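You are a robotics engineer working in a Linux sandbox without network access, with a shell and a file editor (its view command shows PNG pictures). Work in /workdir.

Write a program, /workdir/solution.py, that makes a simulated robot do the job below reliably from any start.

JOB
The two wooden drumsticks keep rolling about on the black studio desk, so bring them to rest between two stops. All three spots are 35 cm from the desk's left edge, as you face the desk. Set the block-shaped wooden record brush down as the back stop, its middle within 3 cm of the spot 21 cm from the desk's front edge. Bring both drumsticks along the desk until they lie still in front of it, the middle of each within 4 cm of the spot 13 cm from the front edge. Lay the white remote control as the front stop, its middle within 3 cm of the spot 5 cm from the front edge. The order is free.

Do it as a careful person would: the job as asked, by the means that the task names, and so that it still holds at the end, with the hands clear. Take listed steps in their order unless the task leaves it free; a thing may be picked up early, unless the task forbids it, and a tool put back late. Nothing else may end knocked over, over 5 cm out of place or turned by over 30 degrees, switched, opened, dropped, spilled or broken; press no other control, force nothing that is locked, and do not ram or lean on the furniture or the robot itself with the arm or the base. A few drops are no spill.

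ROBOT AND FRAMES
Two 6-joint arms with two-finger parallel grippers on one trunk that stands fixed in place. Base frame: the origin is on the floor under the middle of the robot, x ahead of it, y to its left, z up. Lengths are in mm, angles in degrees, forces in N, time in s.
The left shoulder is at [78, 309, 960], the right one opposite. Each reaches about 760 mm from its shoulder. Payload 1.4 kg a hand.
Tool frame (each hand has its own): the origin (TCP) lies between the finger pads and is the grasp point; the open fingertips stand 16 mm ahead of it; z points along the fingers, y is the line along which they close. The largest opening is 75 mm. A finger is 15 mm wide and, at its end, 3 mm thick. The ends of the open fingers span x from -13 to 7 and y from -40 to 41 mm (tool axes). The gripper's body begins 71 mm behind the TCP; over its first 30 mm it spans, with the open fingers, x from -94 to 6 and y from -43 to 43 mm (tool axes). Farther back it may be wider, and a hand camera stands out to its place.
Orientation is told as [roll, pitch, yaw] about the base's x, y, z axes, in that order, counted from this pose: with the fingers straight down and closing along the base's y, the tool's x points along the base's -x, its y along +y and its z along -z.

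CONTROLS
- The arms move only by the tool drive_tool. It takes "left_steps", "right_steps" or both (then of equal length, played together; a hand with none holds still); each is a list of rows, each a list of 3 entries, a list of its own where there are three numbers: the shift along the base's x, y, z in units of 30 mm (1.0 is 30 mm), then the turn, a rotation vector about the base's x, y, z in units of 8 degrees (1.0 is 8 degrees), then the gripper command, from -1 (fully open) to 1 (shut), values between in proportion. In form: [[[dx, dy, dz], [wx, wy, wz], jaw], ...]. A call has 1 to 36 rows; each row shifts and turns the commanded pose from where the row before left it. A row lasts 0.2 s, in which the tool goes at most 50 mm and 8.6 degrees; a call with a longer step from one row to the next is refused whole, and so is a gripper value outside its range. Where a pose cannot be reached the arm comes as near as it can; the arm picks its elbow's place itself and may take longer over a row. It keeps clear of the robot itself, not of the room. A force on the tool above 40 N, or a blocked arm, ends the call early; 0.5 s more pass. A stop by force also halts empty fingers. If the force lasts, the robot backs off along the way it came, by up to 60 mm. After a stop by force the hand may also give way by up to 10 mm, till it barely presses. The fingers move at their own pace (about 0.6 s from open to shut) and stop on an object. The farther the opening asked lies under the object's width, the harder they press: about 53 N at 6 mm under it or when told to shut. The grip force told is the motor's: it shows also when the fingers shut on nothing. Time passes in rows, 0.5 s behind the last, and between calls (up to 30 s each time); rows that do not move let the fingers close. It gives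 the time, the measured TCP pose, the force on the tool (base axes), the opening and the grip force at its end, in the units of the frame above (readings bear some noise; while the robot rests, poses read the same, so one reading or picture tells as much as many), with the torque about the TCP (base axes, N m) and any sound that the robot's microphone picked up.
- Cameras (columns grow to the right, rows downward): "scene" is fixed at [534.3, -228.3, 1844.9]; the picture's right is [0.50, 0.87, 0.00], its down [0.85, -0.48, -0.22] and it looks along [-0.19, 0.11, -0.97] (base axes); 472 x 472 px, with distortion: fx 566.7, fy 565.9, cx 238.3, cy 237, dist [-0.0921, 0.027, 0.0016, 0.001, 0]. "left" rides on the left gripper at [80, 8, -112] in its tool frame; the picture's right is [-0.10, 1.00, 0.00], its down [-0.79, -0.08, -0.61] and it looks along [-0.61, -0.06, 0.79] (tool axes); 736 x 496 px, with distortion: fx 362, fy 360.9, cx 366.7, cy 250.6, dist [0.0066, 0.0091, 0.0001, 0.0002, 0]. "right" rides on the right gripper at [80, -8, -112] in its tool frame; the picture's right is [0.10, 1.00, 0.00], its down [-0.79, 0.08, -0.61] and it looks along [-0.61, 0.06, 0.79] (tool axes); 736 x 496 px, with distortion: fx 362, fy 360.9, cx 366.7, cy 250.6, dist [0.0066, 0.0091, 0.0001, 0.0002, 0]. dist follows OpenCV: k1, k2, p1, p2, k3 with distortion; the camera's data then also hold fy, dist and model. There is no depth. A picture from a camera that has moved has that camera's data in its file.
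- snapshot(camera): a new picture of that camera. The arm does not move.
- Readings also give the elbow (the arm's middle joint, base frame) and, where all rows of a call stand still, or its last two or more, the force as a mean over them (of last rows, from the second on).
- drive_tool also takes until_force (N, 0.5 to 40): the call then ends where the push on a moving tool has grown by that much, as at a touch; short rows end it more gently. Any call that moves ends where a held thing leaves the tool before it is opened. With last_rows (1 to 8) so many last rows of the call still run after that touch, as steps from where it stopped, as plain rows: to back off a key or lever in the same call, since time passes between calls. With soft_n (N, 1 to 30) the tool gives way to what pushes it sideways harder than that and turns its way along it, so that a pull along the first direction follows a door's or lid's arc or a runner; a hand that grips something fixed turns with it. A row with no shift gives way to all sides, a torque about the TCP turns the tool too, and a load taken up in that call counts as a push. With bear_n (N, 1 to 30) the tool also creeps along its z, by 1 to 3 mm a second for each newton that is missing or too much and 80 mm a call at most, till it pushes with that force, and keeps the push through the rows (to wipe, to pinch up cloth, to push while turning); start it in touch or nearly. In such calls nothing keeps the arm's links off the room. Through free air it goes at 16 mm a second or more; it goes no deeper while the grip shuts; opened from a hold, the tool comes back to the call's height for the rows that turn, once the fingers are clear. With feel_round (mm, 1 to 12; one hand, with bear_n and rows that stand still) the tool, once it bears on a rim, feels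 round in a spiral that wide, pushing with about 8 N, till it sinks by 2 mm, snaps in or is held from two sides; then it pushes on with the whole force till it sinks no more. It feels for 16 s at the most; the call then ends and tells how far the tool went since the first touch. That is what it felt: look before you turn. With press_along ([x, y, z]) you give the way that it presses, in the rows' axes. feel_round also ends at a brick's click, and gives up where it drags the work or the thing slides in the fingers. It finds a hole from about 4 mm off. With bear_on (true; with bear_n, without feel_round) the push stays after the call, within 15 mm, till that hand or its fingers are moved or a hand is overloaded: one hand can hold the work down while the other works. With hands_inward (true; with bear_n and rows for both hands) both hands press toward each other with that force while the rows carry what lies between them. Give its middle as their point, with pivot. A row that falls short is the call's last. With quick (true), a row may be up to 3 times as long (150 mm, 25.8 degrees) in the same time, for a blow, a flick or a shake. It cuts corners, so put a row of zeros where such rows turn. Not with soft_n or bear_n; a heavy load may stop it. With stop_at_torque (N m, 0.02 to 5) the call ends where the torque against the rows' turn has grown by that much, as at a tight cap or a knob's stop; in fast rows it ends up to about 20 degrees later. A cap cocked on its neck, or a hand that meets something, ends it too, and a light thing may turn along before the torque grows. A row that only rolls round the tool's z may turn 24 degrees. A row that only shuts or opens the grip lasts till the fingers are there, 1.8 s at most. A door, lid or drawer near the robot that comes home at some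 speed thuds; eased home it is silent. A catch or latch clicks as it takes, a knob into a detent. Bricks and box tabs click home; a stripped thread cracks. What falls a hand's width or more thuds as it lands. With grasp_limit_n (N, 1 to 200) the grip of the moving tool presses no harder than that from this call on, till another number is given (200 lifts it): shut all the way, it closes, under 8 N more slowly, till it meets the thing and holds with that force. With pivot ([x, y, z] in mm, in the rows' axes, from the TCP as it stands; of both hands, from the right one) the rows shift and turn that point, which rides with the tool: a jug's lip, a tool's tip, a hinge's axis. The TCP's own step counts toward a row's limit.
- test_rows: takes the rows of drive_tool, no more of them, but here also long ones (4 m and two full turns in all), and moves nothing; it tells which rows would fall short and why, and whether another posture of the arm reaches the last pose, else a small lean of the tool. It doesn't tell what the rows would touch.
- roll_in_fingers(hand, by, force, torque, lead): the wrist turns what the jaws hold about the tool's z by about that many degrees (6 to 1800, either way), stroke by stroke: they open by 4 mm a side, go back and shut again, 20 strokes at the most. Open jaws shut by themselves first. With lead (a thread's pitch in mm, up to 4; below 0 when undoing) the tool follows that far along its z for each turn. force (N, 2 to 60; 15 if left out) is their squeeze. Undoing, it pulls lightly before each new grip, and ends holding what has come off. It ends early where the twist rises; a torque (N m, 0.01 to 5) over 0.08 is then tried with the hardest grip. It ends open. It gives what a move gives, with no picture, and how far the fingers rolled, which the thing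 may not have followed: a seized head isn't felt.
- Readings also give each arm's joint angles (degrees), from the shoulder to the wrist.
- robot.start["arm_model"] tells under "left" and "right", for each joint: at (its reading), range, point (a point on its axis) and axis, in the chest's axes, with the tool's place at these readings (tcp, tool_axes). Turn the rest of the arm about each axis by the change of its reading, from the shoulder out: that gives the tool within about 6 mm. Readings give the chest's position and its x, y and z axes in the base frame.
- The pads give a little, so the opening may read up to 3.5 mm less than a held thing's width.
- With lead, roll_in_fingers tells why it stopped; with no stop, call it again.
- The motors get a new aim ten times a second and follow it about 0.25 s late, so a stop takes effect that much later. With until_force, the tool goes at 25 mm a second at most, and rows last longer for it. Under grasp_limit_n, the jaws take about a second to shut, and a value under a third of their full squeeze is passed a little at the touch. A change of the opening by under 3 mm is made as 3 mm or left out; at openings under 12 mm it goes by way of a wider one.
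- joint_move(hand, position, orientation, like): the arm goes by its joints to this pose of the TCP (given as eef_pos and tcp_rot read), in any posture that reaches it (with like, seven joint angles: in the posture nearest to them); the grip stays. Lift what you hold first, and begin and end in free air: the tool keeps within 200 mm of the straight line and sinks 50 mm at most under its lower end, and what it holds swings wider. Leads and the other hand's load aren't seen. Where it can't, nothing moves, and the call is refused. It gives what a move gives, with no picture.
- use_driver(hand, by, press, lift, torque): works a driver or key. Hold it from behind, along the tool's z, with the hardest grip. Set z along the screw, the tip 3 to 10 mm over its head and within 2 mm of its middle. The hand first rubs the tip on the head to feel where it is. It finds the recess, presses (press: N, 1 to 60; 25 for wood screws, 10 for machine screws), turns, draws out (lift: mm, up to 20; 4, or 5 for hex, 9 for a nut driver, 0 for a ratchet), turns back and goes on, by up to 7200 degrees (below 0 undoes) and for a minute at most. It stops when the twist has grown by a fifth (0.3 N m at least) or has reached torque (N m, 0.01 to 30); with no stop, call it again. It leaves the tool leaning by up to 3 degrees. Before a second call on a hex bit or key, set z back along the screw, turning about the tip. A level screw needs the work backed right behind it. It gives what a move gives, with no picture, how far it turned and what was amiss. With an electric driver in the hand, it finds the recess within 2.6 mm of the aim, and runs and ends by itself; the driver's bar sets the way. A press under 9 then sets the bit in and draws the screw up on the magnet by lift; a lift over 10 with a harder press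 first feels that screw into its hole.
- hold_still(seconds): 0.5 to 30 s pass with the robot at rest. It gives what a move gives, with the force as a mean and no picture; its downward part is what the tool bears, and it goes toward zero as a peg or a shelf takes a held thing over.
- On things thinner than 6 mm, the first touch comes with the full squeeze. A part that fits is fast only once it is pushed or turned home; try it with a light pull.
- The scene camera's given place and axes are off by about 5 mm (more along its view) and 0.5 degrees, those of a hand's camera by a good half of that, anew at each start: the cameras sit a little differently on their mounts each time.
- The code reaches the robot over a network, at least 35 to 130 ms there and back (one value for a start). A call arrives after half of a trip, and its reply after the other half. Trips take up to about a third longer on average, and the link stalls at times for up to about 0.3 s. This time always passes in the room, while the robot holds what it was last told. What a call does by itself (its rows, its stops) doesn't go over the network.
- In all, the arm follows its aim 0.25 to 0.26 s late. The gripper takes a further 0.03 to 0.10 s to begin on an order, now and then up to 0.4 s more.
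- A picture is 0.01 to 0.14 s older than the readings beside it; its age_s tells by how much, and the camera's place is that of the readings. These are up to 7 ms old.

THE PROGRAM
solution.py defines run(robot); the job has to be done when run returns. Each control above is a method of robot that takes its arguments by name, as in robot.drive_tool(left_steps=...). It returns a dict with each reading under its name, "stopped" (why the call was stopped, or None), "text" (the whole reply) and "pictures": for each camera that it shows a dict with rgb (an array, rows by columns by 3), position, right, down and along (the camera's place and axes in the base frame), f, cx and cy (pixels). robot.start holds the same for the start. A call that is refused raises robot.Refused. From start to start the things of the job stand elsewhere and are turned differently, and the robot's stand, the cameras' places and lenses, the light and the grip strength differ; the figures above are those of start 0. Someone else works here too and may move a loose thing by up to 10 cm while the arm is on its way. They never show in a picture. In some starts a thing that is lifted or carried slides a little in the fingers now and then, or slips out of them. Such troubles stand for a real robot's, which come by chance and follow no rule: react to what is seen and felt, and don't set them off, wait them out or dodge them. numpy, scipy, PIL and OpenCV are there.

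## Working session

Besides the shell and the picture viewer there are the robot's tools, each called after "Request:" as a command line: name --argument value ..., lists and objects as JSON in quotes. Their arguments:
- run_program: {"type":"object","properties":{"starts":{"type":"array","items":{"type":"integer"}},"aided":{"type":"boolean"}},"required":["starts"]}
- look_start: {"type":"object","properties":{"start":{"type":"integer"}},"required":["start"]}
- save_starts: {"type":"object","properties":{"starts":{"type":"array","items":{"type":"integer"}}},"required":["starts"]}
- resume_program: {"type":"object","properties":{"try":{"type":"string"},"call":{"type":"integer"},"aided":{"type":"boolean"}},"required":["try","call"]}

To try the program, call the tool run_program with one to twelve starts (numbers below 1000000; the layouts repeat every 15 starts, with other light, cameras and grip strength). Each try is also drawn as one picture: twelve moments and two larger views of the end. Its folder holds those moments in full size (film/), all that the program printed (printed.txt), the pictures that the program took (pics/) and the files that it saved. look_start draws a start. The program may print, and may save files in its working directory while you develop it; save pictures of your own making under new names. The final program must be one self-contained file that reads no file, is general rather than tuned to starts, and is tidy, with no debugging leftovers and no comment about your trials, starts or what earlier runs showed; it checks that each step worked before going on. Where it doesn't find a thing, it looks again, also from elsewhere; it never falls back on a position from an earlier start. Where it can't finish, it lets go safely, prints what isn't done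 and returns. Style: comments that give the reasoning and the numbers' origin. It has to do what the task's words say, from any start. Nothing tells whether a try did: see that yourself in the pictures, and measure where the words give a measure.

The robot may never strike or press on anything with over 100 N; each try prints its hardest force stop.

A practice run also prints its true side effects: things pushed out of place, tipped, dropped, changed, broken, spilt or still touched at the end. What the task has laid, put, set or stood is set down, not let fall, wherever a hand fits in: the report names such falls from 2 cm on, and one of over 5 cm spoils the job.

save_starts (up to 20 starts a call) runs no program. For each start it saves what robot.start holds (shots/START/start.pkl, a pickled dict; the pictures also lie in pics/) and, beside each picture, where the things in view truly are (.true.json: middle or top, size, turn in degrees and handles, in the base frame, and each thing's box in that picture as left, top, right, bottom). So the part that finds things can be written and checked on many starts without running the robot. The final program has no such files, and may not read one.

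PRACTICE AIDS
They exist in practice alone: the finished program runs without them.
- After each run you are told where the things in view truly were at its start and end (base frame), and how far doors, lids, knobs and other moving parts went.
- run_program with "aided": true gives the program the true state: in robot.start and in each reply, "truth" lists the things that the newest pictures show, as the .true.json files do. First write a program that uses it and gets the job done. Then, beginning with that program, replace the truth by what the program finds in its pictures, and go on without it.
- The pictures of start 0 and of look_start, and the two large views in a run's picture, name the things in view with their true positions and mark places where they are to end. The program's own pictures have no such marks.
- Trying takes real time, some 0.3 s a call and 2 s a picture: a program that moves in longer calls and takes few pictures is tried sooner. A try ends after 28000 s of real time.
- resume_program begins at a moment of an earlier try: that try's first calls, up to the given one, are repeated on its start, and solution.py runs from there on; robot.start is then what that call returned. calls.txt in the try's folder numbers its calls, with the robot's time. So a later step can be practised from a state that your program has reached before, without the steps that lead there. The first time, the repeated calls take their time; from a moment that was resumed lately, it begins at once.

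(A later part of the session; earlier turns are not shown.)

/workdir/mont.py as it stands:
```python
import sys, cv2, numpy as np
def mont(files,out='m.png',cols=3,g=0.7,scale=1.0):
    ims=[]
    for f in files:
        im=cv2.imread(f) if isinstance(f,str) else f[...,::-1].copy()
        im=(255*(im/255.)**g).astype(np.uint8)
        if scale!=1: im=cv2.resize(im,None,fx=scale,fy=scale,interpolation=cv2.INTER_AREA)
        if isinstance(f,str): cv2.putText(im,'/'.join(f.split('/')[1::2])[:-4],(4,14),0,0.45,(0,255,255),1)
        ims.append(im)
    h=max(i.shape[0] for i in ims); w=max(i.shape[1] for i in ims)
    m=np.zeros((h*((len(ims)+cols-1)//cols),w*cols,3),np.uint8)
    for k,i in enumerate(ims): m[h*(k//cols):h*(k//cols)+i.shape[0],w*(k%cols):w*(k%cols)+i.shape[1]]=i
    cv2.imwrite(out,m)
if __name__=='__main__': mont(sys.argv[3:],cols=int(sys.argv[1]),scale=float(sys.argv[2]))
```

Request:
run_program --starts '[1005,1006,1007,1008,1009,1010,1011,1012]'

```text
start 1005: the program ran to its end; ended at 326 s after 190 calls; force stops 0; side effects: none; picture: runs/022_start1005/film.png
truly, at the start (base frame, mm): velvet brush middle [530.0, 21.0, 795.0], turned -90.0 degrees; studio desk top [490.0, -520.0, 780.0], turned -90.0 degrees; drumstick middle [430.0, -293.0, 787.0], turned -90.0 degrees; drumstick middle [385.0, -293.0, 787.0], turned -90.0 degrees; remote control middle [414.0, 173.0, 787.0], turned -160.0 degrees; remote control pink key middle [417.0, 131.0, 794.0], slid to -0.0 (shut 0.0, open 1.0); remote control brightness two key middle [411.0, 148.0, 794.0], slid to -0.0 (shut 0.0, open 1.0); remote control brightness five key middle [405.0, 165.0, 794.0], slid to -0.0 (shut 0.0, open 1.0); remote control blue key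 middle [428.0, 135.0, 794.0], slid to -0.0 (shut 0.0, open 1.0); remote control brightness one key middle [422.0, 152.0, 794.0], slid to -0.0 (shut 0.0, open 1.0); remote control brightness four key middle [415.0, 169.0, 794.0], slid to -0.0 (shut 0.0, open 1.0); remote control teal key middle [439.0, 139.0, 794.0], slid to -0.0 (shut 0.0, open 1.0); remote control white key middle [432.0, 156.0, 794.0], slid to -0.0 (shut 0.0, open 1.0); remote control brightness three key middle [426.0, 173.0, 794.0], slid to -0.0 (shut 0.0, open 1.0); music keyboard lowest d sharp key middle [415.0, -192.0, 649.0], turned to -0.0 degrees (shut 0.0, open 4.0); music keyboard lowest d key middle [376.0, -180.0, 643.0], turned to -0.0 degrees (shut 0.0, open 4.0)
truly, at the end (base frame, mm): velvet brush middle [554.0, -50.0, 795.0], turned -92.0 degrees; studio desk top [490.0, -520.0, 780.0], turned -90.0 degrees; drumstick middle [496.0, -55.0, 787.0], turned -89.0 degrees; drumstick middle [460.0, -53.0, 787.0], turned -90.0 degrees; remote control middle [397.0, -52.0, 787.0], turned -180.0 degrees; music keyboard low g key middle [376.0, -415.0, 643.0], turned to -0.0 degrees (shut 0.0, open 4.0); music keyboard low a key middle [376.0, -439.0, 643.0], turned to -0.0 degrees (shut 0.0, open 4.0); music keyboard low d key middle [376.0, -345.0, 643.0], turned to -0.0 degrees (shut 0.0, open 4.0); music keyboard low f key middle [383.0, -390.0, 643.0], turned to -0.0 degrees (shut 0.0, open 4.0); music keyboard low e key middle [383.0, -370.0, 643.0], turned to -0.0 degrees (shut 0.0, open 4.0); music keyboard low b key middle [383.0, -464.0, 643.0], turned to -0.0 degrees (shut 0.0, open 4.0); music keyboard low c key middle [383.0, -320.0, 643.0], turned to -0.0 degrees (shut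 0.0, open 4.0); music keyboard middle c key middle [383.0, -484.0, 643.0], turned to -0.0 degrees (shut 0.0, open 4.0); music keyboard middle d key middle [376.0, -509.0, 643.0], turned to -0.0 degrees (shut 0.0, open 4.0); music keyboard low f sharp key middle [415.0, -404.0, 649.0], turned to -0.0 degrees (shut 0.0, open 4.0); music keyboard lowest b key middle [383.0, -299.0, 643.0], turned to -0.0 degrees (shut 0.0, open 4.0)
truly, parts that move: remote control pink key slides from 0 (shut) to 1 (open) mm: -0 at the start, -0 to -0 on the way, -0 at the end; remote control brightness two key slides from 0 (shut) to 1 (open) mm: -0 at the start, -0 to -0 on the way, -0 at the end; remote control brightness five key slides from 0 (shut) to 1 (open) mm: -0 at the start, -0 to -0 on the way, -0 at the end; remote control blue key slides from 0 (shut) to 1 (open) mm: -0 at the start, -0 to -0 on the way, -0 at the end; remote control brightness one key slides from 0 (shut) to 1 (open) mm: -0 at the start, -0 to -0 on the way, -0 at the end; remote control brightness four key slides from 0 (shut) to 1 (open) mm: -0 at the start, -0 to -0 on the way, -0 at the end; remote control teal key slides from 0 (shut) to 1 (open) mm: -0 at the start, -0 to -0 on the way, -0 at the end; remote control white key slides from 0 (shut) to 1 (open) mm: -0 at the start, -0 to -0 on the way, -0 at the end
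Moving the record brush: the hand's camera does not find the record brush where it was; looking again.
Moving the record brush: the record brush is moving; looking again.
Moving the record brush: the record brush is moving; looking again.
Moving the record brush: the record brush is moving; looking again.
Moving the record brush: the record brush is moving; looking again.
Done: record brush 8 mm from its spot.
Done: drumstick 14 mm from its spot.
Done: drumstick 22 mm from its spot.
Done: remote control 6 mm from its spot.

start 1006: the program ran to its end; ended at 226 s after 126 calls; force stops 0; side effects: none; picture: runs/022_start1006/film.png
truly, at the start (base frame, mm): velvet brush middle [525.0, 18.0, 795.0], turned -90.0 degrees; studio desk top [490.0, -520.0, 780.0], turned -90.0 degrees; drumstick middle [430.0, -293.0, 787.0], turned -90.0 degrees; drumstick middle [394.0, -249.0, 787.0], turned 91.0 degrees; remote control middle [386.0, 208.0, 787.0], turned -160.0 degrees; remote control pink key middle [389.0, 166.0, 794.0], slid to -0.0 (shut 0.0, open 1.0); remote control brightness two key middle [383.0, 183.0, 794.0], slid to -0.0 (shut 0.0, open 1.0); remote control blue key middle [400.0, 170.0, 794.0], slid to -0.0 (shut 0.0, open 1.0); remote control brightness one key middle [394.0, 187.0, 794.0], slid to -0.0 (shut 0.0, open 1.0); remote control brightness five key middle [377.0, 200.0, 794.0], slid to -0.0 (shut 0.0, open 1.0); remote control teal key middle [411.0, 174.0, 794.0], slid to -0.0 (shut 0.0, open 1.0); remote control brightness four key middle [387.0, 204.0, 794.0], slid to -0.0 (shut 0.0, open 1.0); remote control white key middle [404.0, 191.0, 794.0], slid to -0.0 (shut 0.0, open 1.0); remote control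 brightness eight key middle [370.0, 217.0, 794.0], slid to -0.0 (shut 0.0, open 1.0); remote control brightness three key middle [398.0, 208.0, 794.0], slid to -0.0 (shut 0.0, open 1.0); remote control brightness seven key middle [381.0, 221.0, 794.0], slid to -0.0 (shut 0.0, open 1.0)
truly, at the end (base frame, mm): velvet brush middle [552.0, -56.0, 795.0], turned -89.0 degrees; studio desk top [490.0, -520.0, 780.0], turned -90.0 degrees; drumstick middle [493.0, -61.0, 787.0], turned -90.0 degrees; drumstick middle [459.0, -61.0, 787.0], turned 90.0 degrees; remote control middle [394.0, -64.0, 787.0], turned -179.0 degrees; music keyboard low g key middle [376.0, -415.0, 643.0], turned to -0.0 degrees (shut 0.0, open 4.0); music keyboard low a key middle [376.0, -439.0, 643.0], turned to -0.0 degrees (shut 0.0, open 4.0); music keyboard low f key middle [383.0, -390.0, 643.0], turned to -0.0 degrees (shut 0.0, open 4.0); music keyboard low d key middle [376.0, -345.0, 643.0], turned to -0.0 degrees (shut 0.0, open 4.0); music keyboard low e key middle [383.0, -370.0, 643.0], turned to -0.0 degrees (shut 0.0, open 4.0); music keyboard low b key middle [383.0, -464.0, 643.0], turned to -0.0 degrees (shut 0.0, open 4.0); music keyboard middle c key middle [383.0, -484.0, 643.0], turned to -0.0 degrees (shut 0.0, open 4.0); music keyboard middle d key middle [376.0, -509.0, 643.0], turned to -0.0 degrees (shut 0.0, open 4.0); music keyboard low c key middle [383.0, -320.0, 643.0], turned to -0.0 degrees (shut 0.0, open 4.0); remote control pink key middle [383.0, -104.0, 794.0], slid to -0.0 (shut 0.0, open 1.0); music keyboard low f sharp key middle [415.0, -404.0, 649.0], turned to -0.0 degrees (shut 0.0, open 4.0)
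truly, parts that move: remote control pink key slides from 0 (shut) to 1 (open) mm: -0 at the start, -0 to -0 on the way, -0 at the end; remote control brightness two key slides from 0 (shut) to 1 (open) mm: -0 at the start, -0 to -0 on the way, -0 at the end; remote control blue key slides from 0 (shut) to 1 (open) mm: -0 at the start, -0 to -0 on the way, -0 at the end; remote control brightness one key slides from 0 (shut) to 1 (open) mm: -0 at the start, -0 to -0 on the way, -0 at the end; remote control brightness five key slides from 0 (shut) to 1 (open) mm: -0 at the start, -0 to -0 on the way, -0 at the end; remote control teal key slides from 0 (shut) to 1 (open) mm: -0 at the start, -0 to -0 on the way, -0 at the end; remote control brightness four key slides from 0 (shut) to 1 (open) mm: -0 at the start, -0 to -0 on the way, -0 at the end; remote control white key slides from 0 (shut) to 1 (open) mm: -0 at the start, -0 to -0 on the way, -0 at the end
Done: record brush 14 mm from its spot.
Done: drumstick 9 mm from its spot.
Done: drumstick 25 mm from its spot.
Done: remote control 10 mm from its spot.

start 1007: the program ran to its end; ended at 214 s after 130 calls; force stops 0; side effects: none; picture: runs/022_start1007/film.png
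truly, at the start (base frame, mm): velvet brush middle [461.0, 79.0, 795.0], turned -90.0 degrees; studio desk top [490.0, -520.0, 780.0], turned -90.0 degrees; drumstick middle [462.0, -237.0, 787.0], turned 94.0 degrees; drumstick middle [385.0, -293.0, 787.0], turned -90.0 degrees; remote control middle [410.0, 226.0, 787.0], turned -160.0 degrees; remote control brightness eight key middle [394.0, 235.0, 794.0], slid to -0.0 (shut 0.0, open 1.0); remote control brightness seven key middle [405.0, 239.0, 794.0], slid to -0.0 (shut 0.0, open 1.0); remote control brightness six key middle [416.0, 243.0, 794.0], slid to -0.0 (shut 0.0, open 1.0); remote control brightness five key middle [401.0, 218.0, 794.0], slid to -0.0 (shut 0.0, open 1.0); remote control brightness four key middle [411.0, 222.0, 794.0], slid to -0.0 (shut 0.0, open 1.0); remote control brightness three key middle [422.0, 226.0, 794.0], slid to -0.0 (shut 0.0, open 1.0); remote control brightness two key middle [407.0, 201.0, 794.0], slid to -0.0 (shut 0.0, open 1.0); remote control brightness one key middle [418.0, 205.0, 794.0], slid to -0.0 (shut 0.0, open 1.0); remote control white key middle [428.0, 209.0, 794.0], slid to -0.0 (shut 0.0, open 1.0); remote control pink key middle [413.0, 184.0, 794.0], slid to -0.0 (shut 0.0, open 1.0); remote control blue key middle [424.0, 188.0, 794.0], slid to -0.0 (shut 0.0, open 1.0)
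truly, at the end (base frame, mm): velvet brush middle [550.0, -49.0, 795.0], turned -88.0 degrees; studio desk top [490.0, -520.0, 780.0], turned -90.0 degrees; drumstick middle [482.0, -43.0, 787.0], turned 90.0 degrees; drumstick middle [449.0, -48.0, 787.0], turned -90.0 degrees; remote control middle [394.0, -53.0, 787.0], turned -180.0 degrees; music keyboard low g key middle [376.0, -415.0, 643.0], turned to -0.0 degrees (shut 0.0, open 4.0); music keyboard low a key middle [376.0, -439.0, 643.0], turned to -0.0 degrees (shut 0.0, open 4.0); music keyboard low f key middle [383.0, -390.0, 643.0], turned to -0.0 degrees (shut 0.0, open 4.0); music keyboard low d key middle [376.0, -345.0, 643.0], turned to -0.0 degrees (shut 0.0, open 4.0); music keyboard low e key middle [383.0, -370.0, 643.0], turned to -0.0 degrees (shut 0.0, open 4.0); music keyboard low b key middle [383.0, -464.0, 643.0], turned to -0.0 degrees (shut 0.0, open 4.0); music keyboard middle c key middle [383.0, -484.0, 643.0], turned to -0.0 degrees (shut 0.0, open 4.0); music keyboard middle d key middle [376.0, -509.0, 643.0], turned to -0.0 degrees (shut 0.0, open 4.0); music keyboard low c key middle [383.0, -320.0, 643.0], turned to -0.0 degrees (shut 0.0, open 4.0); music keyboard low f sharp key middle [415.0, -404.0, 649.0], turned to -0.0 degrees (shut 0.0, open 4.0); music keyboard low g sharp key middle [415.0, -427.0, 649.0], turned to -0.0 degrees (shut 0.0, open 4.0)
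truly, parts that move: remote control brightness eight key slides from 0 (shut) to 1 (open) mm: -0 at the start, -0 to -0 on the way, -0 at the end; remote control brightness seven key slides from 0 (shut) to 1 (open) mm: -0 at the start, -0 to -0 on the way, -0 at the end; remote control brightness six key slides from 0 (shut) to 1 (open) mm: -0 at the start, -0 to -0 on the way, -0 at the end; remote control brightness five key slides from 0 (shut) to 1 (open) mm: -0 at the start, -0 to -0 on the way, -0 at the end; remote control brightness four key slides from 0 (shut) to 1 (open) mm: -0 at the start, -0 to -0 on the way, -0 at the end; remote control brightness three key slides from 0 (shut) to 1 (open) mm: -0 at the start, -0 to -0 on the way, -0 at the end; remote control brightness two key slides from 0 (shut) to 1 (open) mm: -0 at the start, -0 to -0 on the way, -0 at the end; remote control brightness one key slides from 0 (shut) to 1 (open) mm: -0 at the start, -0 to -0 on the way, -0 at the end
Done: record brush 13 mm from its spot.
Done: drumstick 6 mm from its spot.
Done: drumstick 34 mm from its spot.
Done: remote control 9 mm from its spot.

start 1008: the program ran to its end; ended at 264 s after 149 calls; force stops 0; side effects: none; picture: runs/022_start1008/film.png
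truly, at the start (base frame, mm): velvet brush middle [521.0, 6.0, 795.0], turned -90.0 degrees; studio desk top [490.0, -520.0, 780.0], turned -90.0 degrees; drumstick middle [424.0, -277.0, 787.0], turned -92.0 degrees; drumstick middle [385.0, -293.0, 787.0], turned -90.0 degrees; remote control middle [398.0, 191.0, 787.0], turned -160.0 degrees; remote control pink key middle [401.0, 149.0, 794.0], slid to -0.0 (shut 0.0, open 1.0); remote control brightness two key middle [395.0, 166.0, 794.0], slid to -0.0 (shut 0.0, open 1.0); remote control brightness five key middle [389.0, 183.0, 794.0], slid to -0.0 (shut 0.0, open 1.0); remote control blue key middle [412.0, 153.0, 794.0], slid to -0.0 (shut 0.0, open 1.0); remote control brightness one key middle [406.0, 170.0, 794.0], slid to -0.0 (shut 0.0, open 1.0); remote control brightness eight key middle [382.0, 200.0, 794.0], slid to -0.0 (shut 0.0, open 1.0); remote control brightness four key middle [399.0, 187.0, 794.0], slid to -0.0 (shut 0.0, open 1.0); remote control teal key middle [423.0, 157.0, 794.0], slid to -0.0 (shut 0.0, open 1.0); remote control brightness seven key middle [393.0, 204.0, 794.0], slid to -0.0 (shut 0.0, open 1.0); remote control white key middle [416.0, 174.0, 794.0], slid to -0.0 (shut 0.0, open 1.0); remote control brightness three key middle [410.0, 191.0, 794.0], slid to -0.0 (shut 0.0, open 1.0)
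truly, at the end (base frame, mm): velvet brush middle [550.0, -57.0, 795.0], turned -89.0 degrees; studio desk top [490.0, -520.0, 780.0], turned -90.0 degrees; drumstick middle [491.0, -57.0, 787.0], turned -90.0 degrees; drumstick middle [459.0, -54.0, 787.0], turned -90.0 degrees; remote control middle [401.0, -59.0, 787.0], turned 180.0 degrees; music keyboard low g key middle [376.0, -415.0, 643.0], turned to -0.0 degrees (shut 0.0, open 4.0); music keyboard low a key middle [376.0, -439.0, 643.0], turned to -0.0 degrees (shut 0.0, open 4.0); music keyboard low f key middle [383.0, -390.0, 643.0], turned to -0.0 degrees (shut 0.0, open 4.0); music keyboard low d key middle [376.0, -345.0, 643.0], turned to -0.0 degrees (shut 0.0, open 4.0); music keyboard low e key middle [383.0, -370.0, 643.0], turned to -0.0 degrees (shut 0.0, open 4.0); music keyboard low b key middle [383.0, -464.0, 643.0], turned to -0.0 degrees (shut 0.0, open 4.0); music keyboard middle c key middle [383.0, -484.0, 643.0], turned to -0.0 degrees (shut 0.0, open 4.0); music keyboard middle d key middle [376.0, -509.0, 643.0], turned to -0.0 degrees (shut 0.0, open 4.0); music keyboard low c key middle [383.0, -320.0, 643.0], turned to -0.0 degrees (shut 0.0, open 4.0); music keyboard low f sharp key middle [415.0, -404.0, 649.0], turned to -0.0 degrees (shut 0.0, open 4.0); music keyboard low g sharp key middle [415.0, -427.0, 649.0], turned to -0.0 degrees (shut 0.0, open 4.0)
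truly, parts that move: remote control pink key slides from 0 (shut) to 1 (open) mm: -0 at the start, -0 to -0 on the way, -0 at the end; remote control brightness two key slides from 0 (shut) to 1 (open) mm: -0 at the start, -0 to -0 on the way, -0 at the end; remote control brightness five key slides from 0 (shut) to 1 (open) mm: -0 at the start, -0 to -0 on the way, -0 at the end; remote control blue key slides from 0 (shut) to 1 (open) mm: -0 at the start, -0 to -0 on the way, -0 at the end; remote control brightness one key slides from 0 (shut) to 1 (open) mm: -0 at the start, -0 to -0 on the way, -0 at the end; remote control brightness eight key slides from 0 (shut) to 1 (open) mm: -0 at the start, -0 to -0 on the way, -0 at the end; remote control brightness four key slides from 0 (shut) to 1 (open) mm: -0 at the start, -0 to -0 on the way, -0 at the end; remote control teal key slides from 0 (shut) to 1 (open) mm: -0 at the start, -0 to -0 on the way, -0 at the end
Done: record brush 14 mm from its spot.
Done: drumstick 9 mm from its spot.
Done: drumstick 26 mm from its spot.
Done: remote control 3 mm from its spot.

start 1009: the program ran to its end; ended at 215 s after 124 calls; force stops 0; side effects: none; picture: runs/022_start1009/film.png
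truly, at the start (base frame, mm): velvet brush middle [493.0, -56.0, 795.0], turned -90.0 degrees; studio desk top [490.0, -520.0, 780.0], turned -90.0 degrees; drumstick middle [430.0, -293.0, 787.0], turned -90.0 degrees; drumstick middle [385.0, -293.0, 787.0], turned -90.0 degrees; remote control middle [400.0, 101.0, 787.0], turned -160.0 degrees; remote control brightness two key middle [397.0, 76.0, 794.0], slid to -0.0 (shut 0.0, open 1.0); remote control brightness five key middle [391.0, 93.0, 794.0], slid to -0.0 (shut 0.0, open 1.0); remote control pink key middle [403.0, 59.0, 794.0], slid to -0.0 (shut 0.0, open 1.0); remote control brightness eight key middle [384.0, 110.0, 794.0], slid to -0.0 (shut 0.0, open 1.0); remote control brightness one key middle [408.0, 80.0, 794.0], slid to -0.0 (shut 0.0, open 1.0); remote control brightness four key middle [401.0, 97.0, 794.0], slid to -0.0 (shut 0.0, open 1.0); remote control blue key middle [414.0, 63.0, 794.0], slid to -0.0 (shut 0.0, open 1.0); remote control brightness seven key middle [395.0, 114.0, 794.0], slid to -0.0 (shut 0.0, open 1.0); remote control white key middle [418.0, 84.0, 794.0], slid to -0.0 (shut 0.0, open 1.0); remote control brightness three key middle [412.0, 101.0, 794.0], slid to -0.0 (shut 0.0, open 1.0); remote control teal key middle [425.0, 67.0, 794.0], slid to -0.0 (shut 0.0, open 1.0)
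truly, at the end (base frame, mm): velvet brush middle [553.0, -54.0, 795.0], turned -90.0 degrees; studio desk top [490.0, -520.0, 780.0], turned -90.0 degrees; drumstick middle [493.0, -59.0, 787.0], turned -90.0 degrees; drumstick middle [459.0, -59.0, 787.0], turned -90.0 degrees; remote control middle [405.0, -52.0, 787.0], turned -180.0 degrees; music keyboard low g key middle [376.0, -415.0, 643.0], turned to -0.0 degrees (shut 0.0, open 4.0); music keyboard low a key middle [376.0, -439.0, 643.0], turned to -0.0 degrees (shut 0.0, open 4.0); music keyboard low d key middle [376.0, -345.0, 643.0], turned to -0.0 degrees (shut 0.0, open 4.0); music keyboard low f key middle [383.0, -390.0, 643.0], turned to -0.0 degrees (shut 0.0, open 4.0); music keyboard low e key middle [383.0, -370.0, 643.0], turned to -0.0 degrees (shut 0.0, open 4.0); music keyboard low b key middle [383.0, -464.0, 643.0], turned to -0.0 degrees (shut 0.0, open 4.0); music keyboard low c key middle [383.0, -320.0, 643.0], turned to -0.0 degrees (shut 0.0, open 4.0); music keyboard middle c key middle [383.0, -484.0, 643.0], turned to -0.0 degrees (shut 0.0, open 4.0); music keyboard lowest b key middle [383.0, -299.0, 643.0], turned to -0.0 degrees (shut 0.0, open 4.0); music keyboard middle d key middle [376.0, -509.0, 643.0], turned to -0.0 degrees (shut 0.0, open 4.0); music keyboard low f sharp key middle [415.0, -404.0, 649.0], turned to -0.0 degrees (shut 0.0, open 4.0)
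truly, parts that move: remote control brightness two key slides from 0 (shut) to 1 (open) mm: -0 at the start, -0 to -0 on the way, -0 at the end; remote control brightness five key slides from 0 (shut) to 1 (open) mm: -0 at the start, -0 to -0 on the way, -0 at the end; remote control pink key slides from 0 (shut) to 1 (open) mm: -0 at the start, -0 to -0 on the way, -0 at the end; remote control brightness eight key slides from 0 (shut) to 1 (open) mm: -0 at the start, -0 to -0 on the way, -0 at the end; remote control brightness one key slides from 0 (shut) to 1 (open) mm: -0 at the start, -0 to -0 on the way, -0 at the end; remote control brightness four key slides from 0 (shut) to 1 (open) mm: -0 at the start, -0 to -0 on the way, -0 at the end; remote control blue key slides from 0 (shut) to 1 (open) mm: -0 at the start, -0 to -0 on the way, -0 at the end; remote control brightness seven key slides from 0 (shut) to 1 (open) mm: -0 at the start, -0 to -0 on the way, -0 at the end
Done: record brush 12 mm from its spot.
Done: drumstick 9 mm from its spot.
Done: drumstick 24 mm from its spot.
Done: remote control 4 mm from its spot.

start 1010: the program ran to its end; ended at 215 s after 120 calls; force stops 0; side effects: none; picture: runs/022_start1010/film.png
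truly, at the start (base frame, mm): velvet brush middle [558.0, -7.0, 795.0], turned -90.0 degrees; studio desk top [490.0, -520.0, 780.0], turned -90.0 degrees; drumstick middle [430.0, -293.0, 787.0], turned -90.0 degrees; drumstick middle [385.0, -293.0, 787.0], turned -90.0 degrees; remote control middle [381.0, 110.0, 787.0], turned -160.0 degrees; music keyboard lowest g key middle [376.0, -251.0, 643.0], turned to -0.0 degrees (shut 0.0, open 4.0); music keyboard lowest a key middle [376.0, -274.0, 643.0], turned to -0.0 degrees (shut 0.0, open 4.0); music keyboard lowest f key middle [383.0, -226.0, 643.0], turned to -0.0 degrees (shut 0.0, open 4.0); music keyboard lowest e key middle [383.0, -205.0, 643.0], turned to -0.0 degrees (shut 0.0, open 4.0); music keyboard lowest f sharp key middle [415.0, -239.0, 649.0], turned to -0.0 degrees (shut 0.0, open 4.0); music keyboard lowest g sharp key middle [415.0, -263.0, 649.0], turned to -0.0 degrees (shut 0.0, open 4.0); music keyboard lowest b key middle [383.0, -299.0, 643.0], turned to -0.0 degrees (shut 0.0, open 4.0); music keyboard lowest a sharp key middle [415.0, -286.0, 649.0], turned to -0.0 degrees (shut 0.0, open 4.0); music keyboard lowest d key middle [376.0, -180.0, 643.0], turned to -0.0 degrees (shut 0.0, open 4.0); music keyboard lowest d sharp key middle [415.0, -192.0, 649.0], turned to -0.0 degrees (shut 0.0, open 4.0); music keyboard low c key middle [383.0, -320.0, 643.0], turned to -0.0 degrees (shut 0.0, open 4.0)
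truly, at the end (base frame, mm): velvet brush middle [551.0, -54.0, 795.0], turned -91.0 degrees; studio desk top [490.0, -520.0, 780.0], turned -90.0 degrees; drumstick middle [496.0, -59.0, 787.0], turned -91.0 degrees; drumstick middle [458.0, -56.0, 787.0], turned -90.0 degrees; remote control middle [402.0, -57.0, 787.0], turned -180.0 degrees; music keyboard low g key middle [376.0, -415.0, 643.0], turned to -0.0 degrees (shut 0.0, open 4.0); music keyboard low a key middle [376.0, -439.0, 643.0], turned to -0.0 degrees (shut 0.0, open 4.0); music keyboard low f key middle [383.0, -390.0, 643.0], turned to -0.0 degrees (shut 0.0, open 4.0); music keyboard low d key middle [376.0, -345.0, 643.0], turned to -0.0 degrees (shut 0.0, open 4.0); music keyboard low e key middle [383.0, -370.0, 643.0], turned to -0.0 degrees (shut 0.0, open 4.0); music keyboard low b key middle [383.0, -464.0, 643.0], turned to -0.0 degrees (shut 0.0, open 4.0); music keyboard middle c key middle [383.0, -484.0, 643.0], turned to -0.0 degrees (shut 0.0, open 4.0); music keyboard middle d key middle [376.0, -509.0, 643.0], turned to -0.0 degrees (shut 0.0, open 4.0); music keyboard low c key middle [383.0, -320.0, 643.0], turned to -0.0 degrees (shut 0.0, open 4.0); music keyboard low f sharp key middle [415.0, -404.0, 649.0], turned to -0.0 degrees (shut 0.0, open 4.0); music keyboard low g sharp key middle [415.0, -427.0, 649.0], turned to -0.0 degrees (shut 0.0, open 4.0)
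truly, parts that move: music keyboard lowest g key turns from 0 (shut) to 4 (open) degrees: -0 at the start, -0 to -0 on the way, -0 at the end; music keyboard lowest a key turns from 0 (shut) to 4 (open) degrees: -0 at the start, -0 to -0 on the way, -0 at the end; music keyboard lowest f key turns from 0 (shut) to 4 (open) degrees: -0 at the start, -0 to -0 on the way, -0 at the end; music keyboard lowest e key turns from 0 (shut) to 4 (open) degrees: -0 at the start, -0 to -0 on the way, -0 at the end; music keyboard lowest f sharp key turns from 0 (shut) to 4 (open) degrees: -0 at the start, -0 to -0 on the way, -0 at the end; music keyboard lowest g sharp key turns from 0 (shut) to 4 (open) degrees: -0 at the start, -0 to -0 on the way, -0 at the end; music keyboard lowest b key turns from 0 (shut) to 4 (open) degrees: -0 at the start, -0 to -0 on the way, -0 at the end; music keyboard lowest a sharp key turns from 0 (shut) to 4 (open) degrees: -0 at the start, -0 to -0 on the way, -0 at the end
Done: record brush 15 mm from its spot.
Done: drumstick 12 mm from its spot.
Done: drumstick 26 mm from its spot.
Done: remote control 2 mm from its spot.

start 1011: the program ran to its end; ended at 214 s after 128 calls; force stops 0; side effects: none; picture: runs/022_start1011/film.png
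truly, at the start (base frame, mm): velvet brush middle [541.0, 71.0, 795.0], turned -90.0 degrees; studio desk top [490.0, -520.0, 780.0], turned -90.0 degrees; drumstick middle [440.0, -222.0, 787.0], turned 82.0 degrees; drumstick middle [385.0, -293.0, 787.0], turned -90.0 degrees; remote control middle [384.0, 149.0, 787.0], turned -160.0 degrees; remote control pink key middle [387.0, 107.0, 794.0], slid to -0.0 (shut 0.0, open 1.0); remote control blue key middle [398.0, 111.0, 794.0], slid to -0.0 (shut 0.0, open 1.0); remote control brightness two key middle [381.0, 124.0, 794.0], slid to -0.0 (shut 0.0, open 1.0); music keyboard lowest d key middle [376.0, -180.0, 643.0], turned to -0.0 degrees (shut 0.0, open 4.0); remote control teal key middle [409.0, 115.0, 794.0], slid to -0.0 (shut 0.0, open 1.0); music keyboard lowest c key middle [383.0, -155.0, 643.0], turned to -0.0 degrees (shut 0.0, open 4.0); music keyboard mod wheel middle [390.0, -113.0, 644.0], turned to -0.0 degrees (shut -40.0, open 40.0); music keyboard lowest c sharp key middle [415.0, -169.0, 649.0], turned to -0.0 degrees (shut 0.0, open 4.0); remote control brightness one key middle [392.0, 128.0, 794.0], slid to -0.0 (shut 0.0, open 1.0); music keyboard lowest e key middle [383.0, -205.0, 643.0], turned to -0.0 degrees (shut 0.0, open 4.0); music keyboard lowest d sharp key middle [415.0, -192.0, 649.0], turned to -0.0 degrees (shut 0.0, open 4.0)
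truly, at the end (base frame, mm): velvet brush middle [554.0, -54.0, 795.0], turned -91.0 degrees; studio desk top [490.0, -520.0, 780.0], turned -90.0 degrees; drumstick middle [490.0, -51.0, 787.0], turned 90.0 degrees; drumstick middle [454.0, -55.0, 787.0], turned -90.0 degrees; remote control middle [397.0, -61.0, 787.0], turned -180.0 degrees; music keyboard low g key middle [376.0, -415.0, 643.0], turned to -0.0 degrees (shut 0.0, open 4.0); music keyboard low a key middle [376.0, -439.0, 643.0], turned to -0.0 degrees (shut 0.0, open 4.0); music keyboard low d key middle [376.0, -345.0, 643.0], turned to -0.0 degrees (shut 0.0, open 4.0); music keyboard low f key middle [383.0, -390.0, 643.0], turned to -0.0 degrees (shut 0.0, open 4.0); music keyboard low e key middle [383.0, -370.0, 643.0], turned to -0.0 degrees (shut 0.0, open 4.0); music keyboard low b key middle [383.0, -464.0, 643.0], turned to -0.0 degrees (shut 0.0, open 4.0); remote control pink key middle [385.0, -101.0, 794.0], slid to -0.0 (shut 0.0, open 1.0); music keyboard low c key middle [383.0, -320.0, 643.0], turned to -0.0 degrees (shut 0.0, open 4.0); music keyboard middle c key middle [383.0, -484.0, 643.0], turned to -0.0 degrees (shut 0.0, open 4.0); music keyboard middle d key middle [376.0, -509.0, 643.0], turned to -0.0 degrees (shut 0.0, open 4.0); music keyboard low f sharp key middle [415.0, -404.0, 649.0], turned to -0.0 degrees (shut 0.0, open 4.0)
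truly, parts that move: remote control pink key slides from 0 (shut) to 1 (open) mm: -0 at the start, -0 to -0 on the way, -0 at the end; remote control blue key slides from 0 (shut) to 1 (open) mm: -0 at the start, -0 to -0 on the way, -0 at the end; remote control brightness two key slides from 0 (shut) to 1 (open) mm: -0 at the start, -0 to -0 on the way, -0 at the end; music keyboard lowest d key turns from 0 (shut) to 4 (open) degrees: -0 at the start, -0 to -0 on the way, -0 at the end; remote control teal key slides from 0 (shut) to 1 (open) mm: -0 at the start, -0 to -0 on the way, -0 at the end; music keyboard lowest c key turns from 0 (shut) to 4 (open) degrees: -0 at the start, -0 to -0 on the way, -0 at the end; music keyboard mod wheel turns from -40 (shut) to 40 (open) degrees: -0 at the start, -0 to -0 on the way, -0 at the end; music keyboard lowest c sharp key turns from 0 (shut) to 4 (open) degrees: -0 at the start, -0 to -0 on the way, -0 at the end
Done: record brush 11 mm from its spot.
Done: drumstick 7 mm from its spot.
Done: drumstick 30 mm from its spot.
Done: remote control 10 mm from its spot.

start 1012: the program ran to its end; ended at 249 s after 152 calls; force stops 0; side effects: none; picture: runs/022_start1012/film.png
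truly, at the start (base frame, mm): velvet brush middle [555.0, 25.0, 795.0], turned -90.0 degrees; studio desk top [490.0, -570.0, 780.0], turned -90.0 degrees; drumstick middle [465.0, -325.0, 787.0], turned -92.0 degrees; drumstick middle [381.0, -292.0, 787.0], turned 91.0 degrees; remote control middle [384.0, 159.0, 787.0], turned -160.0 degrees; remote control brightness seven key middle [379.0, 172.0, 794.0], slid to -0.0 (shut 0.0, open 1.0); remote control brightness six key middle [390.0, 176.0, 794.0], slid to -0.0 (shut 0.0, open 1.0); remote control brightness eight key middle [368.0, 168.0, 794.0], slid to -0.0 (shut 0.0, open 1.0); music keyboard lowest d key middle [376.0, -230.0, 643.0], turned to -0.0 degrees (shut 0.0, open 4.0); remote control brightness four key middle [385.0, 155.0, 794.0], slid to -0.0 (shut 0.0, open 1.0); remote control brightness three key middle [396.0, 159.0, 794.0], slid to -0.0 (shut 0.0, open 1.0); remote control brightness five key middle [375.0, 151.0, 794.0], slid to -0.0 (shut 0.0, open 1.0); music keyboard lowest c key middle [383.0, -205.0, 643.0], turned to -0.0 degrees (shut 0.0, open 4.0); music keyboard lowest e key middle [383.0, -255.0, 643.0], turned to -0.0 degrees (shut 0.0, open 4.0); music keyboard lowest c sharp key middle [415.0, -219.0, 649.0], turned to -0.0 degrees (shut 0.0, open 4.0); music keyboard lowest d sharp key middle [415.0, -242.0, 649.0], turned to -0.0 degrees (shut 0.0, open 4.0)
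truly, at the end (base frame, mm): velvet brush middle [551.0, -101.0, 795.0], turned -87.0 degrees; studio desk top [490.0, -570.0, 780.0], turned -90.0 degrees; drumstick middle [497.0, -104.0, 787.0], turned -90.0 degrees; drumstick middle [463.0, -102.0, 787.0], turned 90.0 degrees; remote control middle [397.0, -105.0, 787.0], turned -179.0 degrees; remote control pink key middle [386.0, -146.0, 794.0], slid to -0.0 (shut 0.0, open 1.0); remote control blue key middle [398.0, -145.0, 794.0], slid to -0.0 (shut 0.0, open 1.0); remote control brightness two key middle [386.0, -128.0, 794.0], slid to -0.0 (shut 0.0, open 1.0); remote control teal key middle [409.0, -145.0, 794.0], slid to -0.0 (shut 0.0, open 1.0); music keyboard low d key middle [376.0, -395.0, 643.0], turned to -0.0 degrees (shut 0.0, open 4.0); remote control brightness one key middle [397.0, -127.0, 794.0], slid to -0.0 (shut 0.0, open 1.0); music keyboard low e key middle [383.0, -420.0, 643.0], turned to -0.0 degrees (shut 0.0, open 4.0); music keyboard low g key middle [376.0, -465.0, 643.0], turned to -0.0 degrees (shut 0.0, open 4.0); music keyboard low f key middle [383.0, -440.0, 643.0], turned to -0.0 degrees (shut 0.0, open 4.0); music keyboard low c key middle [383.0, -370.0, 643.0], turned to -0.0 degrees (shut 0.0, open 4.0); music keyboard lowest b key middle [383.0, -349.0, 643.0], turned to -0.0 degrees (shut 0.0, open 4.0)
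truly, parts that move: remote control brightness seven key slides from 0 (shut) to 1 (open) mm: -0 at the start, -0 to -0 on the way, -0 at the end; remote control brightness six key slides from 0 (shut) to 1 (open) mm: -0 at the start, -0 to -0 on the way, -0 at the end; remote control brightness eight key slides from 0 (shut) to 1 (open) mm: -0 at the start, -0 to -0 on the way, -0 at the end; music keyboard lowest d key turns from 0 (shut) to 4 (open) degrees: -0 at the start, -0 to -0 on the way, -0 at the end; remote control brightness four key slides from 0 (shut) to 1 (open) mm: -0 at the start, -0 to -0 on the way, -0 at the end; remote control brightness three key slides from 0 (shut) to 1 (open) mm: -0 at the start, -0 to -0 on the way, -0 at the end; remote control brightness five key slides from 0 (shut) to 1 (open) mm: -0 at the start, -0 to -0 on the way, -0 at the end; music keyboard lowest c key turns from 0 (shut) to 4 (open) degrees: -0 at the start, -0 to -0 on the way, -0 at the end
Done: record brush 13 mm from its spot.
Done: drumstick 14 mm from its spot.
Done: drumstick 20 mm from its spot.
Done: remote control 7 mm from its spot.
```

```bash
cd /workdir; cat vh.py; ls runs/022_start1005 runs/022_start1005/pics | head -80; sed -n 1,70p runs/022_start1005/calls.txt | cut -c1-140
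```

```text
# view hand pictures of a run with what the present finders see:  vh.py run [calls...]
import sys,pickle,glob,numpy as np,cv2, sol_dev as S
from mont import mont
def items(run):
    D=pickle.load(open(run+'/data.pkl','rb')); pic=None
    for d in D:
        if d[0] in('hand','scene'): pic=d
        else: yield pic[0],pic[1],pic[2],d[0],d[2],d[3]
def refind(pic,fn,a):
    S.DBG.clear()
    if fn.startswith('find_block'):
        kind=[k for k in (S.BRUSH,S.REMOTE) if k.name==a[0][0]][0]
        r=S.find_block(pic,kind,S.Desk(*a[1]),[]) if fn=='find_block' and len(a)==2 else S.find_block_closely(pic,kind,a[-1]); return kind,([] if r is None else [r])
    return S.STICK,[p for p,_ in S.find_sticks(pic,S.Desk(*a[0]),*a[1:])]
def draw(pic,kind,poses,tag):
    im=pic['rgb'].copy()
    if 'hidden' in pic: cv2.drawContours(im,cv2.findContours(pic['hidden'].astype(np.uint8),cv2.RETR_LIST,cv2.CHAIN_APPROX_SIMPLE)[0],-1,(0,128,255),1)
    for p in poses:
        o=S.placed(p,S.Thing(kind,p).outline()); h=7 if kind is S.STICK else kind.height
        for q in S.project(pic,np.c_[o,np.full(len(o),780+h)]): cv2.circle(im,(int(q[0]),int(q[1])),1,(0,255,0),-1)
    cv2.putText(im,tag+' '+str([round(float(v),2) for _,v in S.DBG]),(4,im.shape[0]-8),0,0.6,(255,255,0),2)
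    return im
if __name__=='__main__':
    run=glob.glob('runs/'+sys.argv[1]+'*')[0]; want=list(map(int,sys.argv[2:])); ims=[]
    for cam,n,pic,fn,a,r in items(run):
        if (n in want) or (not want and cam=='hand'):
            kind,poses=refind(pic,fn,a); ims.append(draw(pic,kind,poses,f'#{n}'))
    mont(ims,cols=3 if len(ims)>4 else 2,scale=0.66 if len(ims)>4 else 1,g=0.8)
runs/022_start1005:
calls.txt
film
film.png
pics
printed.txt
solution.py

runs/022_start1005/pics:
000_left.json
000_left.png
000_right.json
000_right.png
000_scene.json
000_scene.png
004_scene.json
004_scene.png
005_scene.json
005_scene.png
008_left.json
008_left.png
011_left.json
011_left.png
015_scene.json
015_scene.png
016_scene.json
016_scene.png
019_right.json
019_right.png
023_scene.json
023_scene.png
026_left.json
026_left.png
028_left.json
028_left.png
032_scene.json
032_scene.png
035_left.json
035_left.png
037_left.json
037_left.png
041_scene.json
041_scene.png
044_left.json
044_left.png
046_left.json
046_left.png
050_scene.json
050_scene.png
053_left.json
053_left.png
055_left.json
055_left.png
059_scene.json
059_scene.png
062_left.json
062_left.png
064_left.json
064_left.png
073_scene.json
073_scene.png
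078_scene.json
078_scene.png
086_scene.json
086_scene.png
095_scene.json
095_scene.png
097_right.json
097_right.png
100_right.json
100_right.png
106_scene.json
106_scene.png
109_scene.json
109_scene.png
111_scene.json
111_scene.png
113_scene.json
113_scene.png
120_scene.json
1 2.8 s drive_tool
2 5.2 s drive_tool
3 5.3 s snapshot
4 9.3 s snapshot
5 15.6 s drive_tool
6 15.7 s snapshot
7 17.8 s drive_tool
8 18.5 s drive_tool
9 18.6 s snapshot
10 20.7 s drive_tool
11 24.1 s drive_tool
12 24.2 s snapshot
13 27.4 s snapshot
14 35.1 s drive_tool
15 35.2 s snapshot
16 36.6 s drive_tool
17 41.0 s drive_tool
18 41.0 s snapshot
19 48.1 s drive_tool
20 48.2 s snapshot
21 50.1 s drive_tool
22 50.2 s snapshot
23 51.8 s drive_tool
24 56.0 s drive_tool
25 56.0 s snapshot
26 62.8 s drive_tool
27 62.9 s snapshot
28 64.7 s drive_tool
29 64.8 s snapshot
30 66.2 s drive_tool
31 70.2 s drive_tool
32 70.3 s snapshot
33 77.3 s drive_tool
34 77.3 s snapshot
35 79.4 s drive_tool
36 79.4 s snapshot
37 81.0 s drive_tool
38 85.2 s drive_tool
39 85.3 s snapshot
40 92.4 s drive_tool
41 92.5 s snapshot
42 94.1 s drive_tool
43 94.2 s snapshot
44 95.7 s drive_tool
45 99.7 s drive_tool
46 99.8 s snapshot
47 106.5 s drive_tool
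48 106.6 s snapshot
49 108.5 s drive_tool
50 108.5 s snapshot
51 109.6 s drive_tool
52 111.0 s drive_tool
53 112.3 s drive_tool
54 113.7 s drive_tool
55 115.7 s drive_tool
56 116.7 s drive_tool
57 117.5 s drive_tool
58 117.5 s snapshot
59 120.8 s drive_tool
60 121.6 s drive_tool
61 122.4 s drive_tool
62 123.4 s drive_tool
63 123.5 s snapshot
64 126.8 s drive_tool
65 127.8 s drive_tool
66 128.8 s drive_tool
67 129.8 s drive_tool
68 130.5 s drive_tool
69 131.5 s drive_tool
70 131.6 s snapshot
```

View /workdir/runs/022_start1005/film.png

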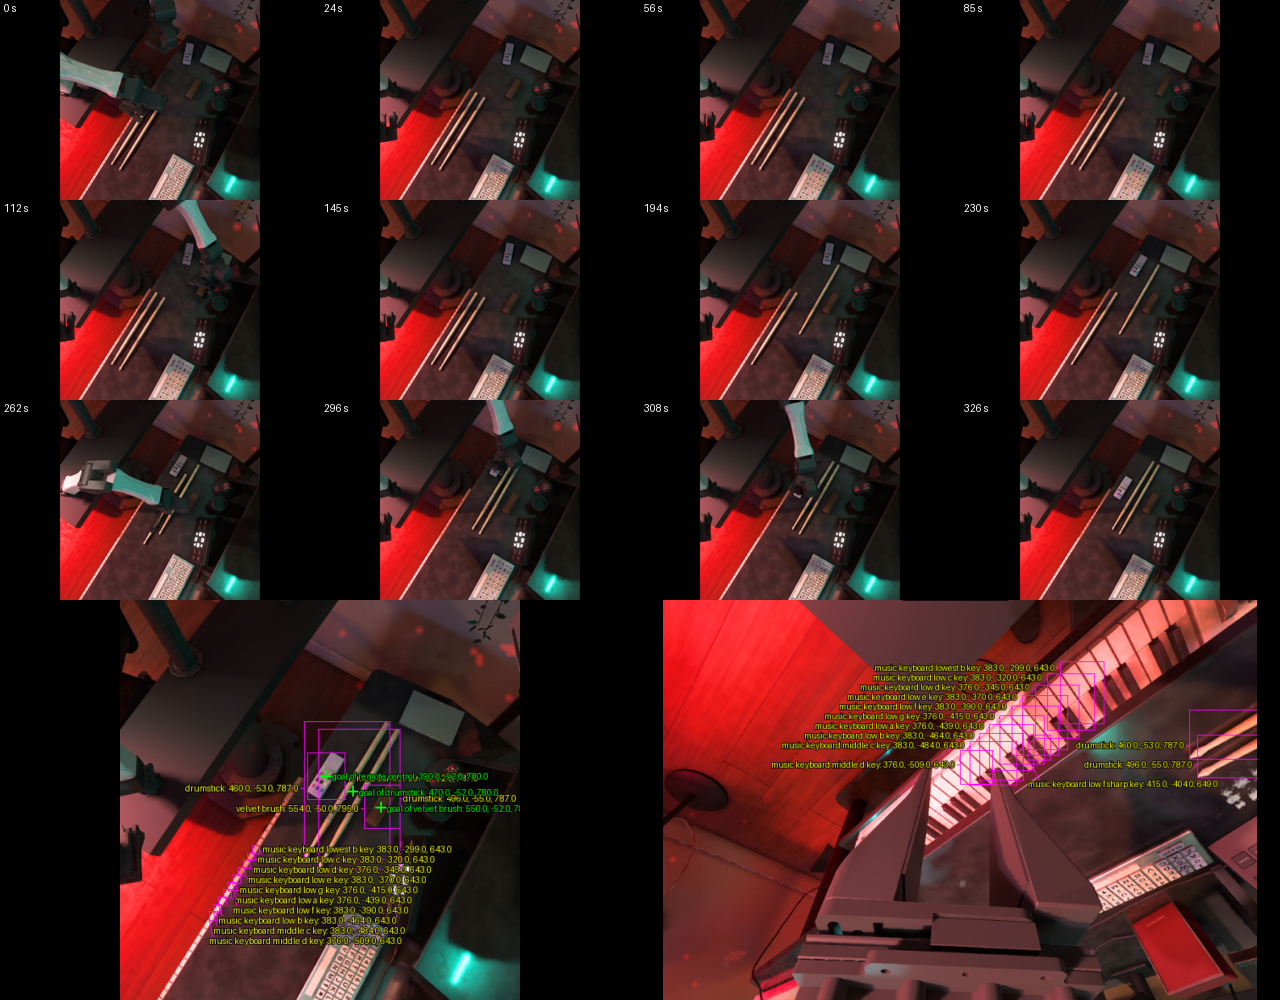

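```bash
cd /workdir && cat mont.py; P=runs/022_start1005/pics; python3 mont.py 3 0.6 $P/026_left.png $P/028_left.png $P/035_left.png $P/037_left.png $P/044_left.png $P/046_left.png $P/053_left.png $P/055_left.png $P/062_left.png $P/064_left.png; cat $P/026_left.json; cat dbg.py
```

```text
import sys, cv2, numpy as np
def mont(files,out='m.png',cols=3,g=0.7,scale=1.0):
    ims=[]
    for f in files:
        im=cv2.imread(f) if isinstance(f,str) else f[...,::-1].copy()
        im=(255*(im/255.)**g).astype(np.uint8)
        if scale!=1: im=cv2.resize(im,None,fx=scale,fy=scale,interpolation=cv2.INTER_AREA)
        if isinstance(f,str): cv2.putText(im,'/'.join(f.split('/')[1::2])[:-4],(4,14),0,0.45,(0,255,255),1)
        ims.append(im)
    h=max(i.shape[0] for i in ims); w=max(i.shape[1] for i in ims)
    m=np.zeros((h*((len(ims)+cols-1)//cols),w*cols,3),np.uint8)
    for k,i in enumerate(ims): m[h*(k//cols):h*(k//cols)+i.shape[0],w*(k%cols):w*(k%cols)+i.shape[1]]=i
    cv2.imwrite(out,m)
if __name__=='__main__': mont(sys.argv[3:],cols=int(sys.argv[1]),scale=float(sys.argv[2]))
{"position": [540.9, 220.5, 914.2], "right": [0.9521, -0.0319, 0.3042], "down": [-0.2948, -0.3615, 0.8846], "along": [0.0817, -0.9319, -0.3536], "f": 362.0, "cx": 366.7, "cy": 250.6, "fy": 360.9, "dist": [0.0066, 0.0091, 0.0001, 0.0002, 0], "model": "radial", "age_s": 0.037}

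# ---- development logging (not part of the final program)
import pickle, time, traceback
_LOG = open("log.txt", "w") if not __name__.startswith("sol_") else None
_DATA = []
class _D(list):
    def append(self, x):
        if _LOG: _w("    .", x[0], round(float(x[1]), 2))
        else: list.append(self, x)
DBG = _D()
np.set_printoptions(precision=1, suppress=True, linewidth=220)
def _w(*a): print(*a, file=_LOG, flush=True)
def _p(p):
    return None if p is None else f"({p[0]:.1f},{p[1]:.1f},{np.degrees(p[2]):.1f})"
_last = [""]
def _tr(r):
    t = r.get("truth")
    if not isinstance(t, list): return ""
    s = " ".join(f"{x['name'][:4]}{[round(v) for v in x['centre']]}{x['yaw'] % 180:.0f}" + (f"/t{x['tilt']}" if x.get("tilt") else "")
                 for x in t if x["name"] in ("drumstick", "velvet brush", "remote control"))
    return s
class _R:
    def __init__(s, r): s.r = r; s.start = r.start; s.Refused = r.Refused; s.n = 0; s.pics = 0
    def __getattr__(s, k):
        def f(**a):
            s.n += 1
            r = getattr(s.r, k)(**a)
            if k == "snapshot":
                s.pics += 1
                _w(f"  #{s.n} snap{s.pics}", a["camera"], _tr(r))
            if r.get("stopped"): _w("  STOP", r["text"][:600])
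            s.last = r
            return r
        return f
def _wrap(owner, name, show):
    f = getattr(owner, name) if isinstance(owner, type) else owner[name]
    def g(*a, **k):
        try:
            r = f(*a, **k)
        except Mishap as e:
            _w("  MISHAP in", name, e); raise
        show(r, *a, **k)
        return r
    if isinstance(owner, type): setattr(owner, name, g)
    else: owner[name] = g
_run = run
def run(robot):
    G = globals(); R = _R(robot)
    _wrap(Arm, "drive", lambda r, s, *a, **k: _w(f"  #{R.n} t{R.last['t']:.0f}", s.name[0], s.position, "lag", s.position - s.aim[0],
          np.degrees((s.rotation * s.aim[1].inv()).as_rotvec()), "w", s.width, "F", np.round(R.last[s.name + "_force"]).astype(int)))
    _wrap(Arm, "touch_down", lambda r, s, e: _w("  touch", round(r, 1)))
    _wrap(Arm, "picture", lambda r, s: _DATA.append(("hand", R.n, r)))
    _wrap(Job, "scene", lambda r, s: _DATA.append(("scene", R.n, r)))
    _wrap(Job, "survey", lambda r, s: _w("SURVEY", _p(s.desk.corner) if s.desk else None, *[t.kind.name[:4] + _p(t.pose) for t in r]))
    _wrap(Job, "measure_desk", lambda r, s: _w("DESK", _p(r.corner)))
    _wrap(Job, "look_closely", lambda r, s, arm, m, o: _w("  CLOSE", _p(r)))
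    _wrap(Job, "watch", lambda r, s, m, e: _w("  WATCH", _p(e), "->", _p(r)))
    _wrap(G, "choose_move", lambda r, *a: _w("MOVE", r and (r[0].thing.kind.name, np.array(r[0].grasp), [_p(p) for p in r[0].way], r[0].over, r[1] and r[1].name)))
    for n in ("find_block", "find_block_closely", "find_sticks"):
        _wrap(G, n, lambda r, p, *a, n=n, **k: _DATA.append((n, R.n, a[:2] if n == "find_block" else a, r)))
    t0 = time.time()
    try:
        _run(R)
    except Exception:
        traceback.print_exc(); _w(traceback.format_exc())
    _w("END calls", R.n, "pics", R.pics, "real", round(time.time() - t0))
    pickle.dump([tuple(tuple(x) if hasattr(x, "_fields") else [tuple(y) if hasattr(y, "_fields") else y for y in x] if isinstance(x, tuple) else x for x in d) for d in _DATA], open("data.pkl", "wb"))
```

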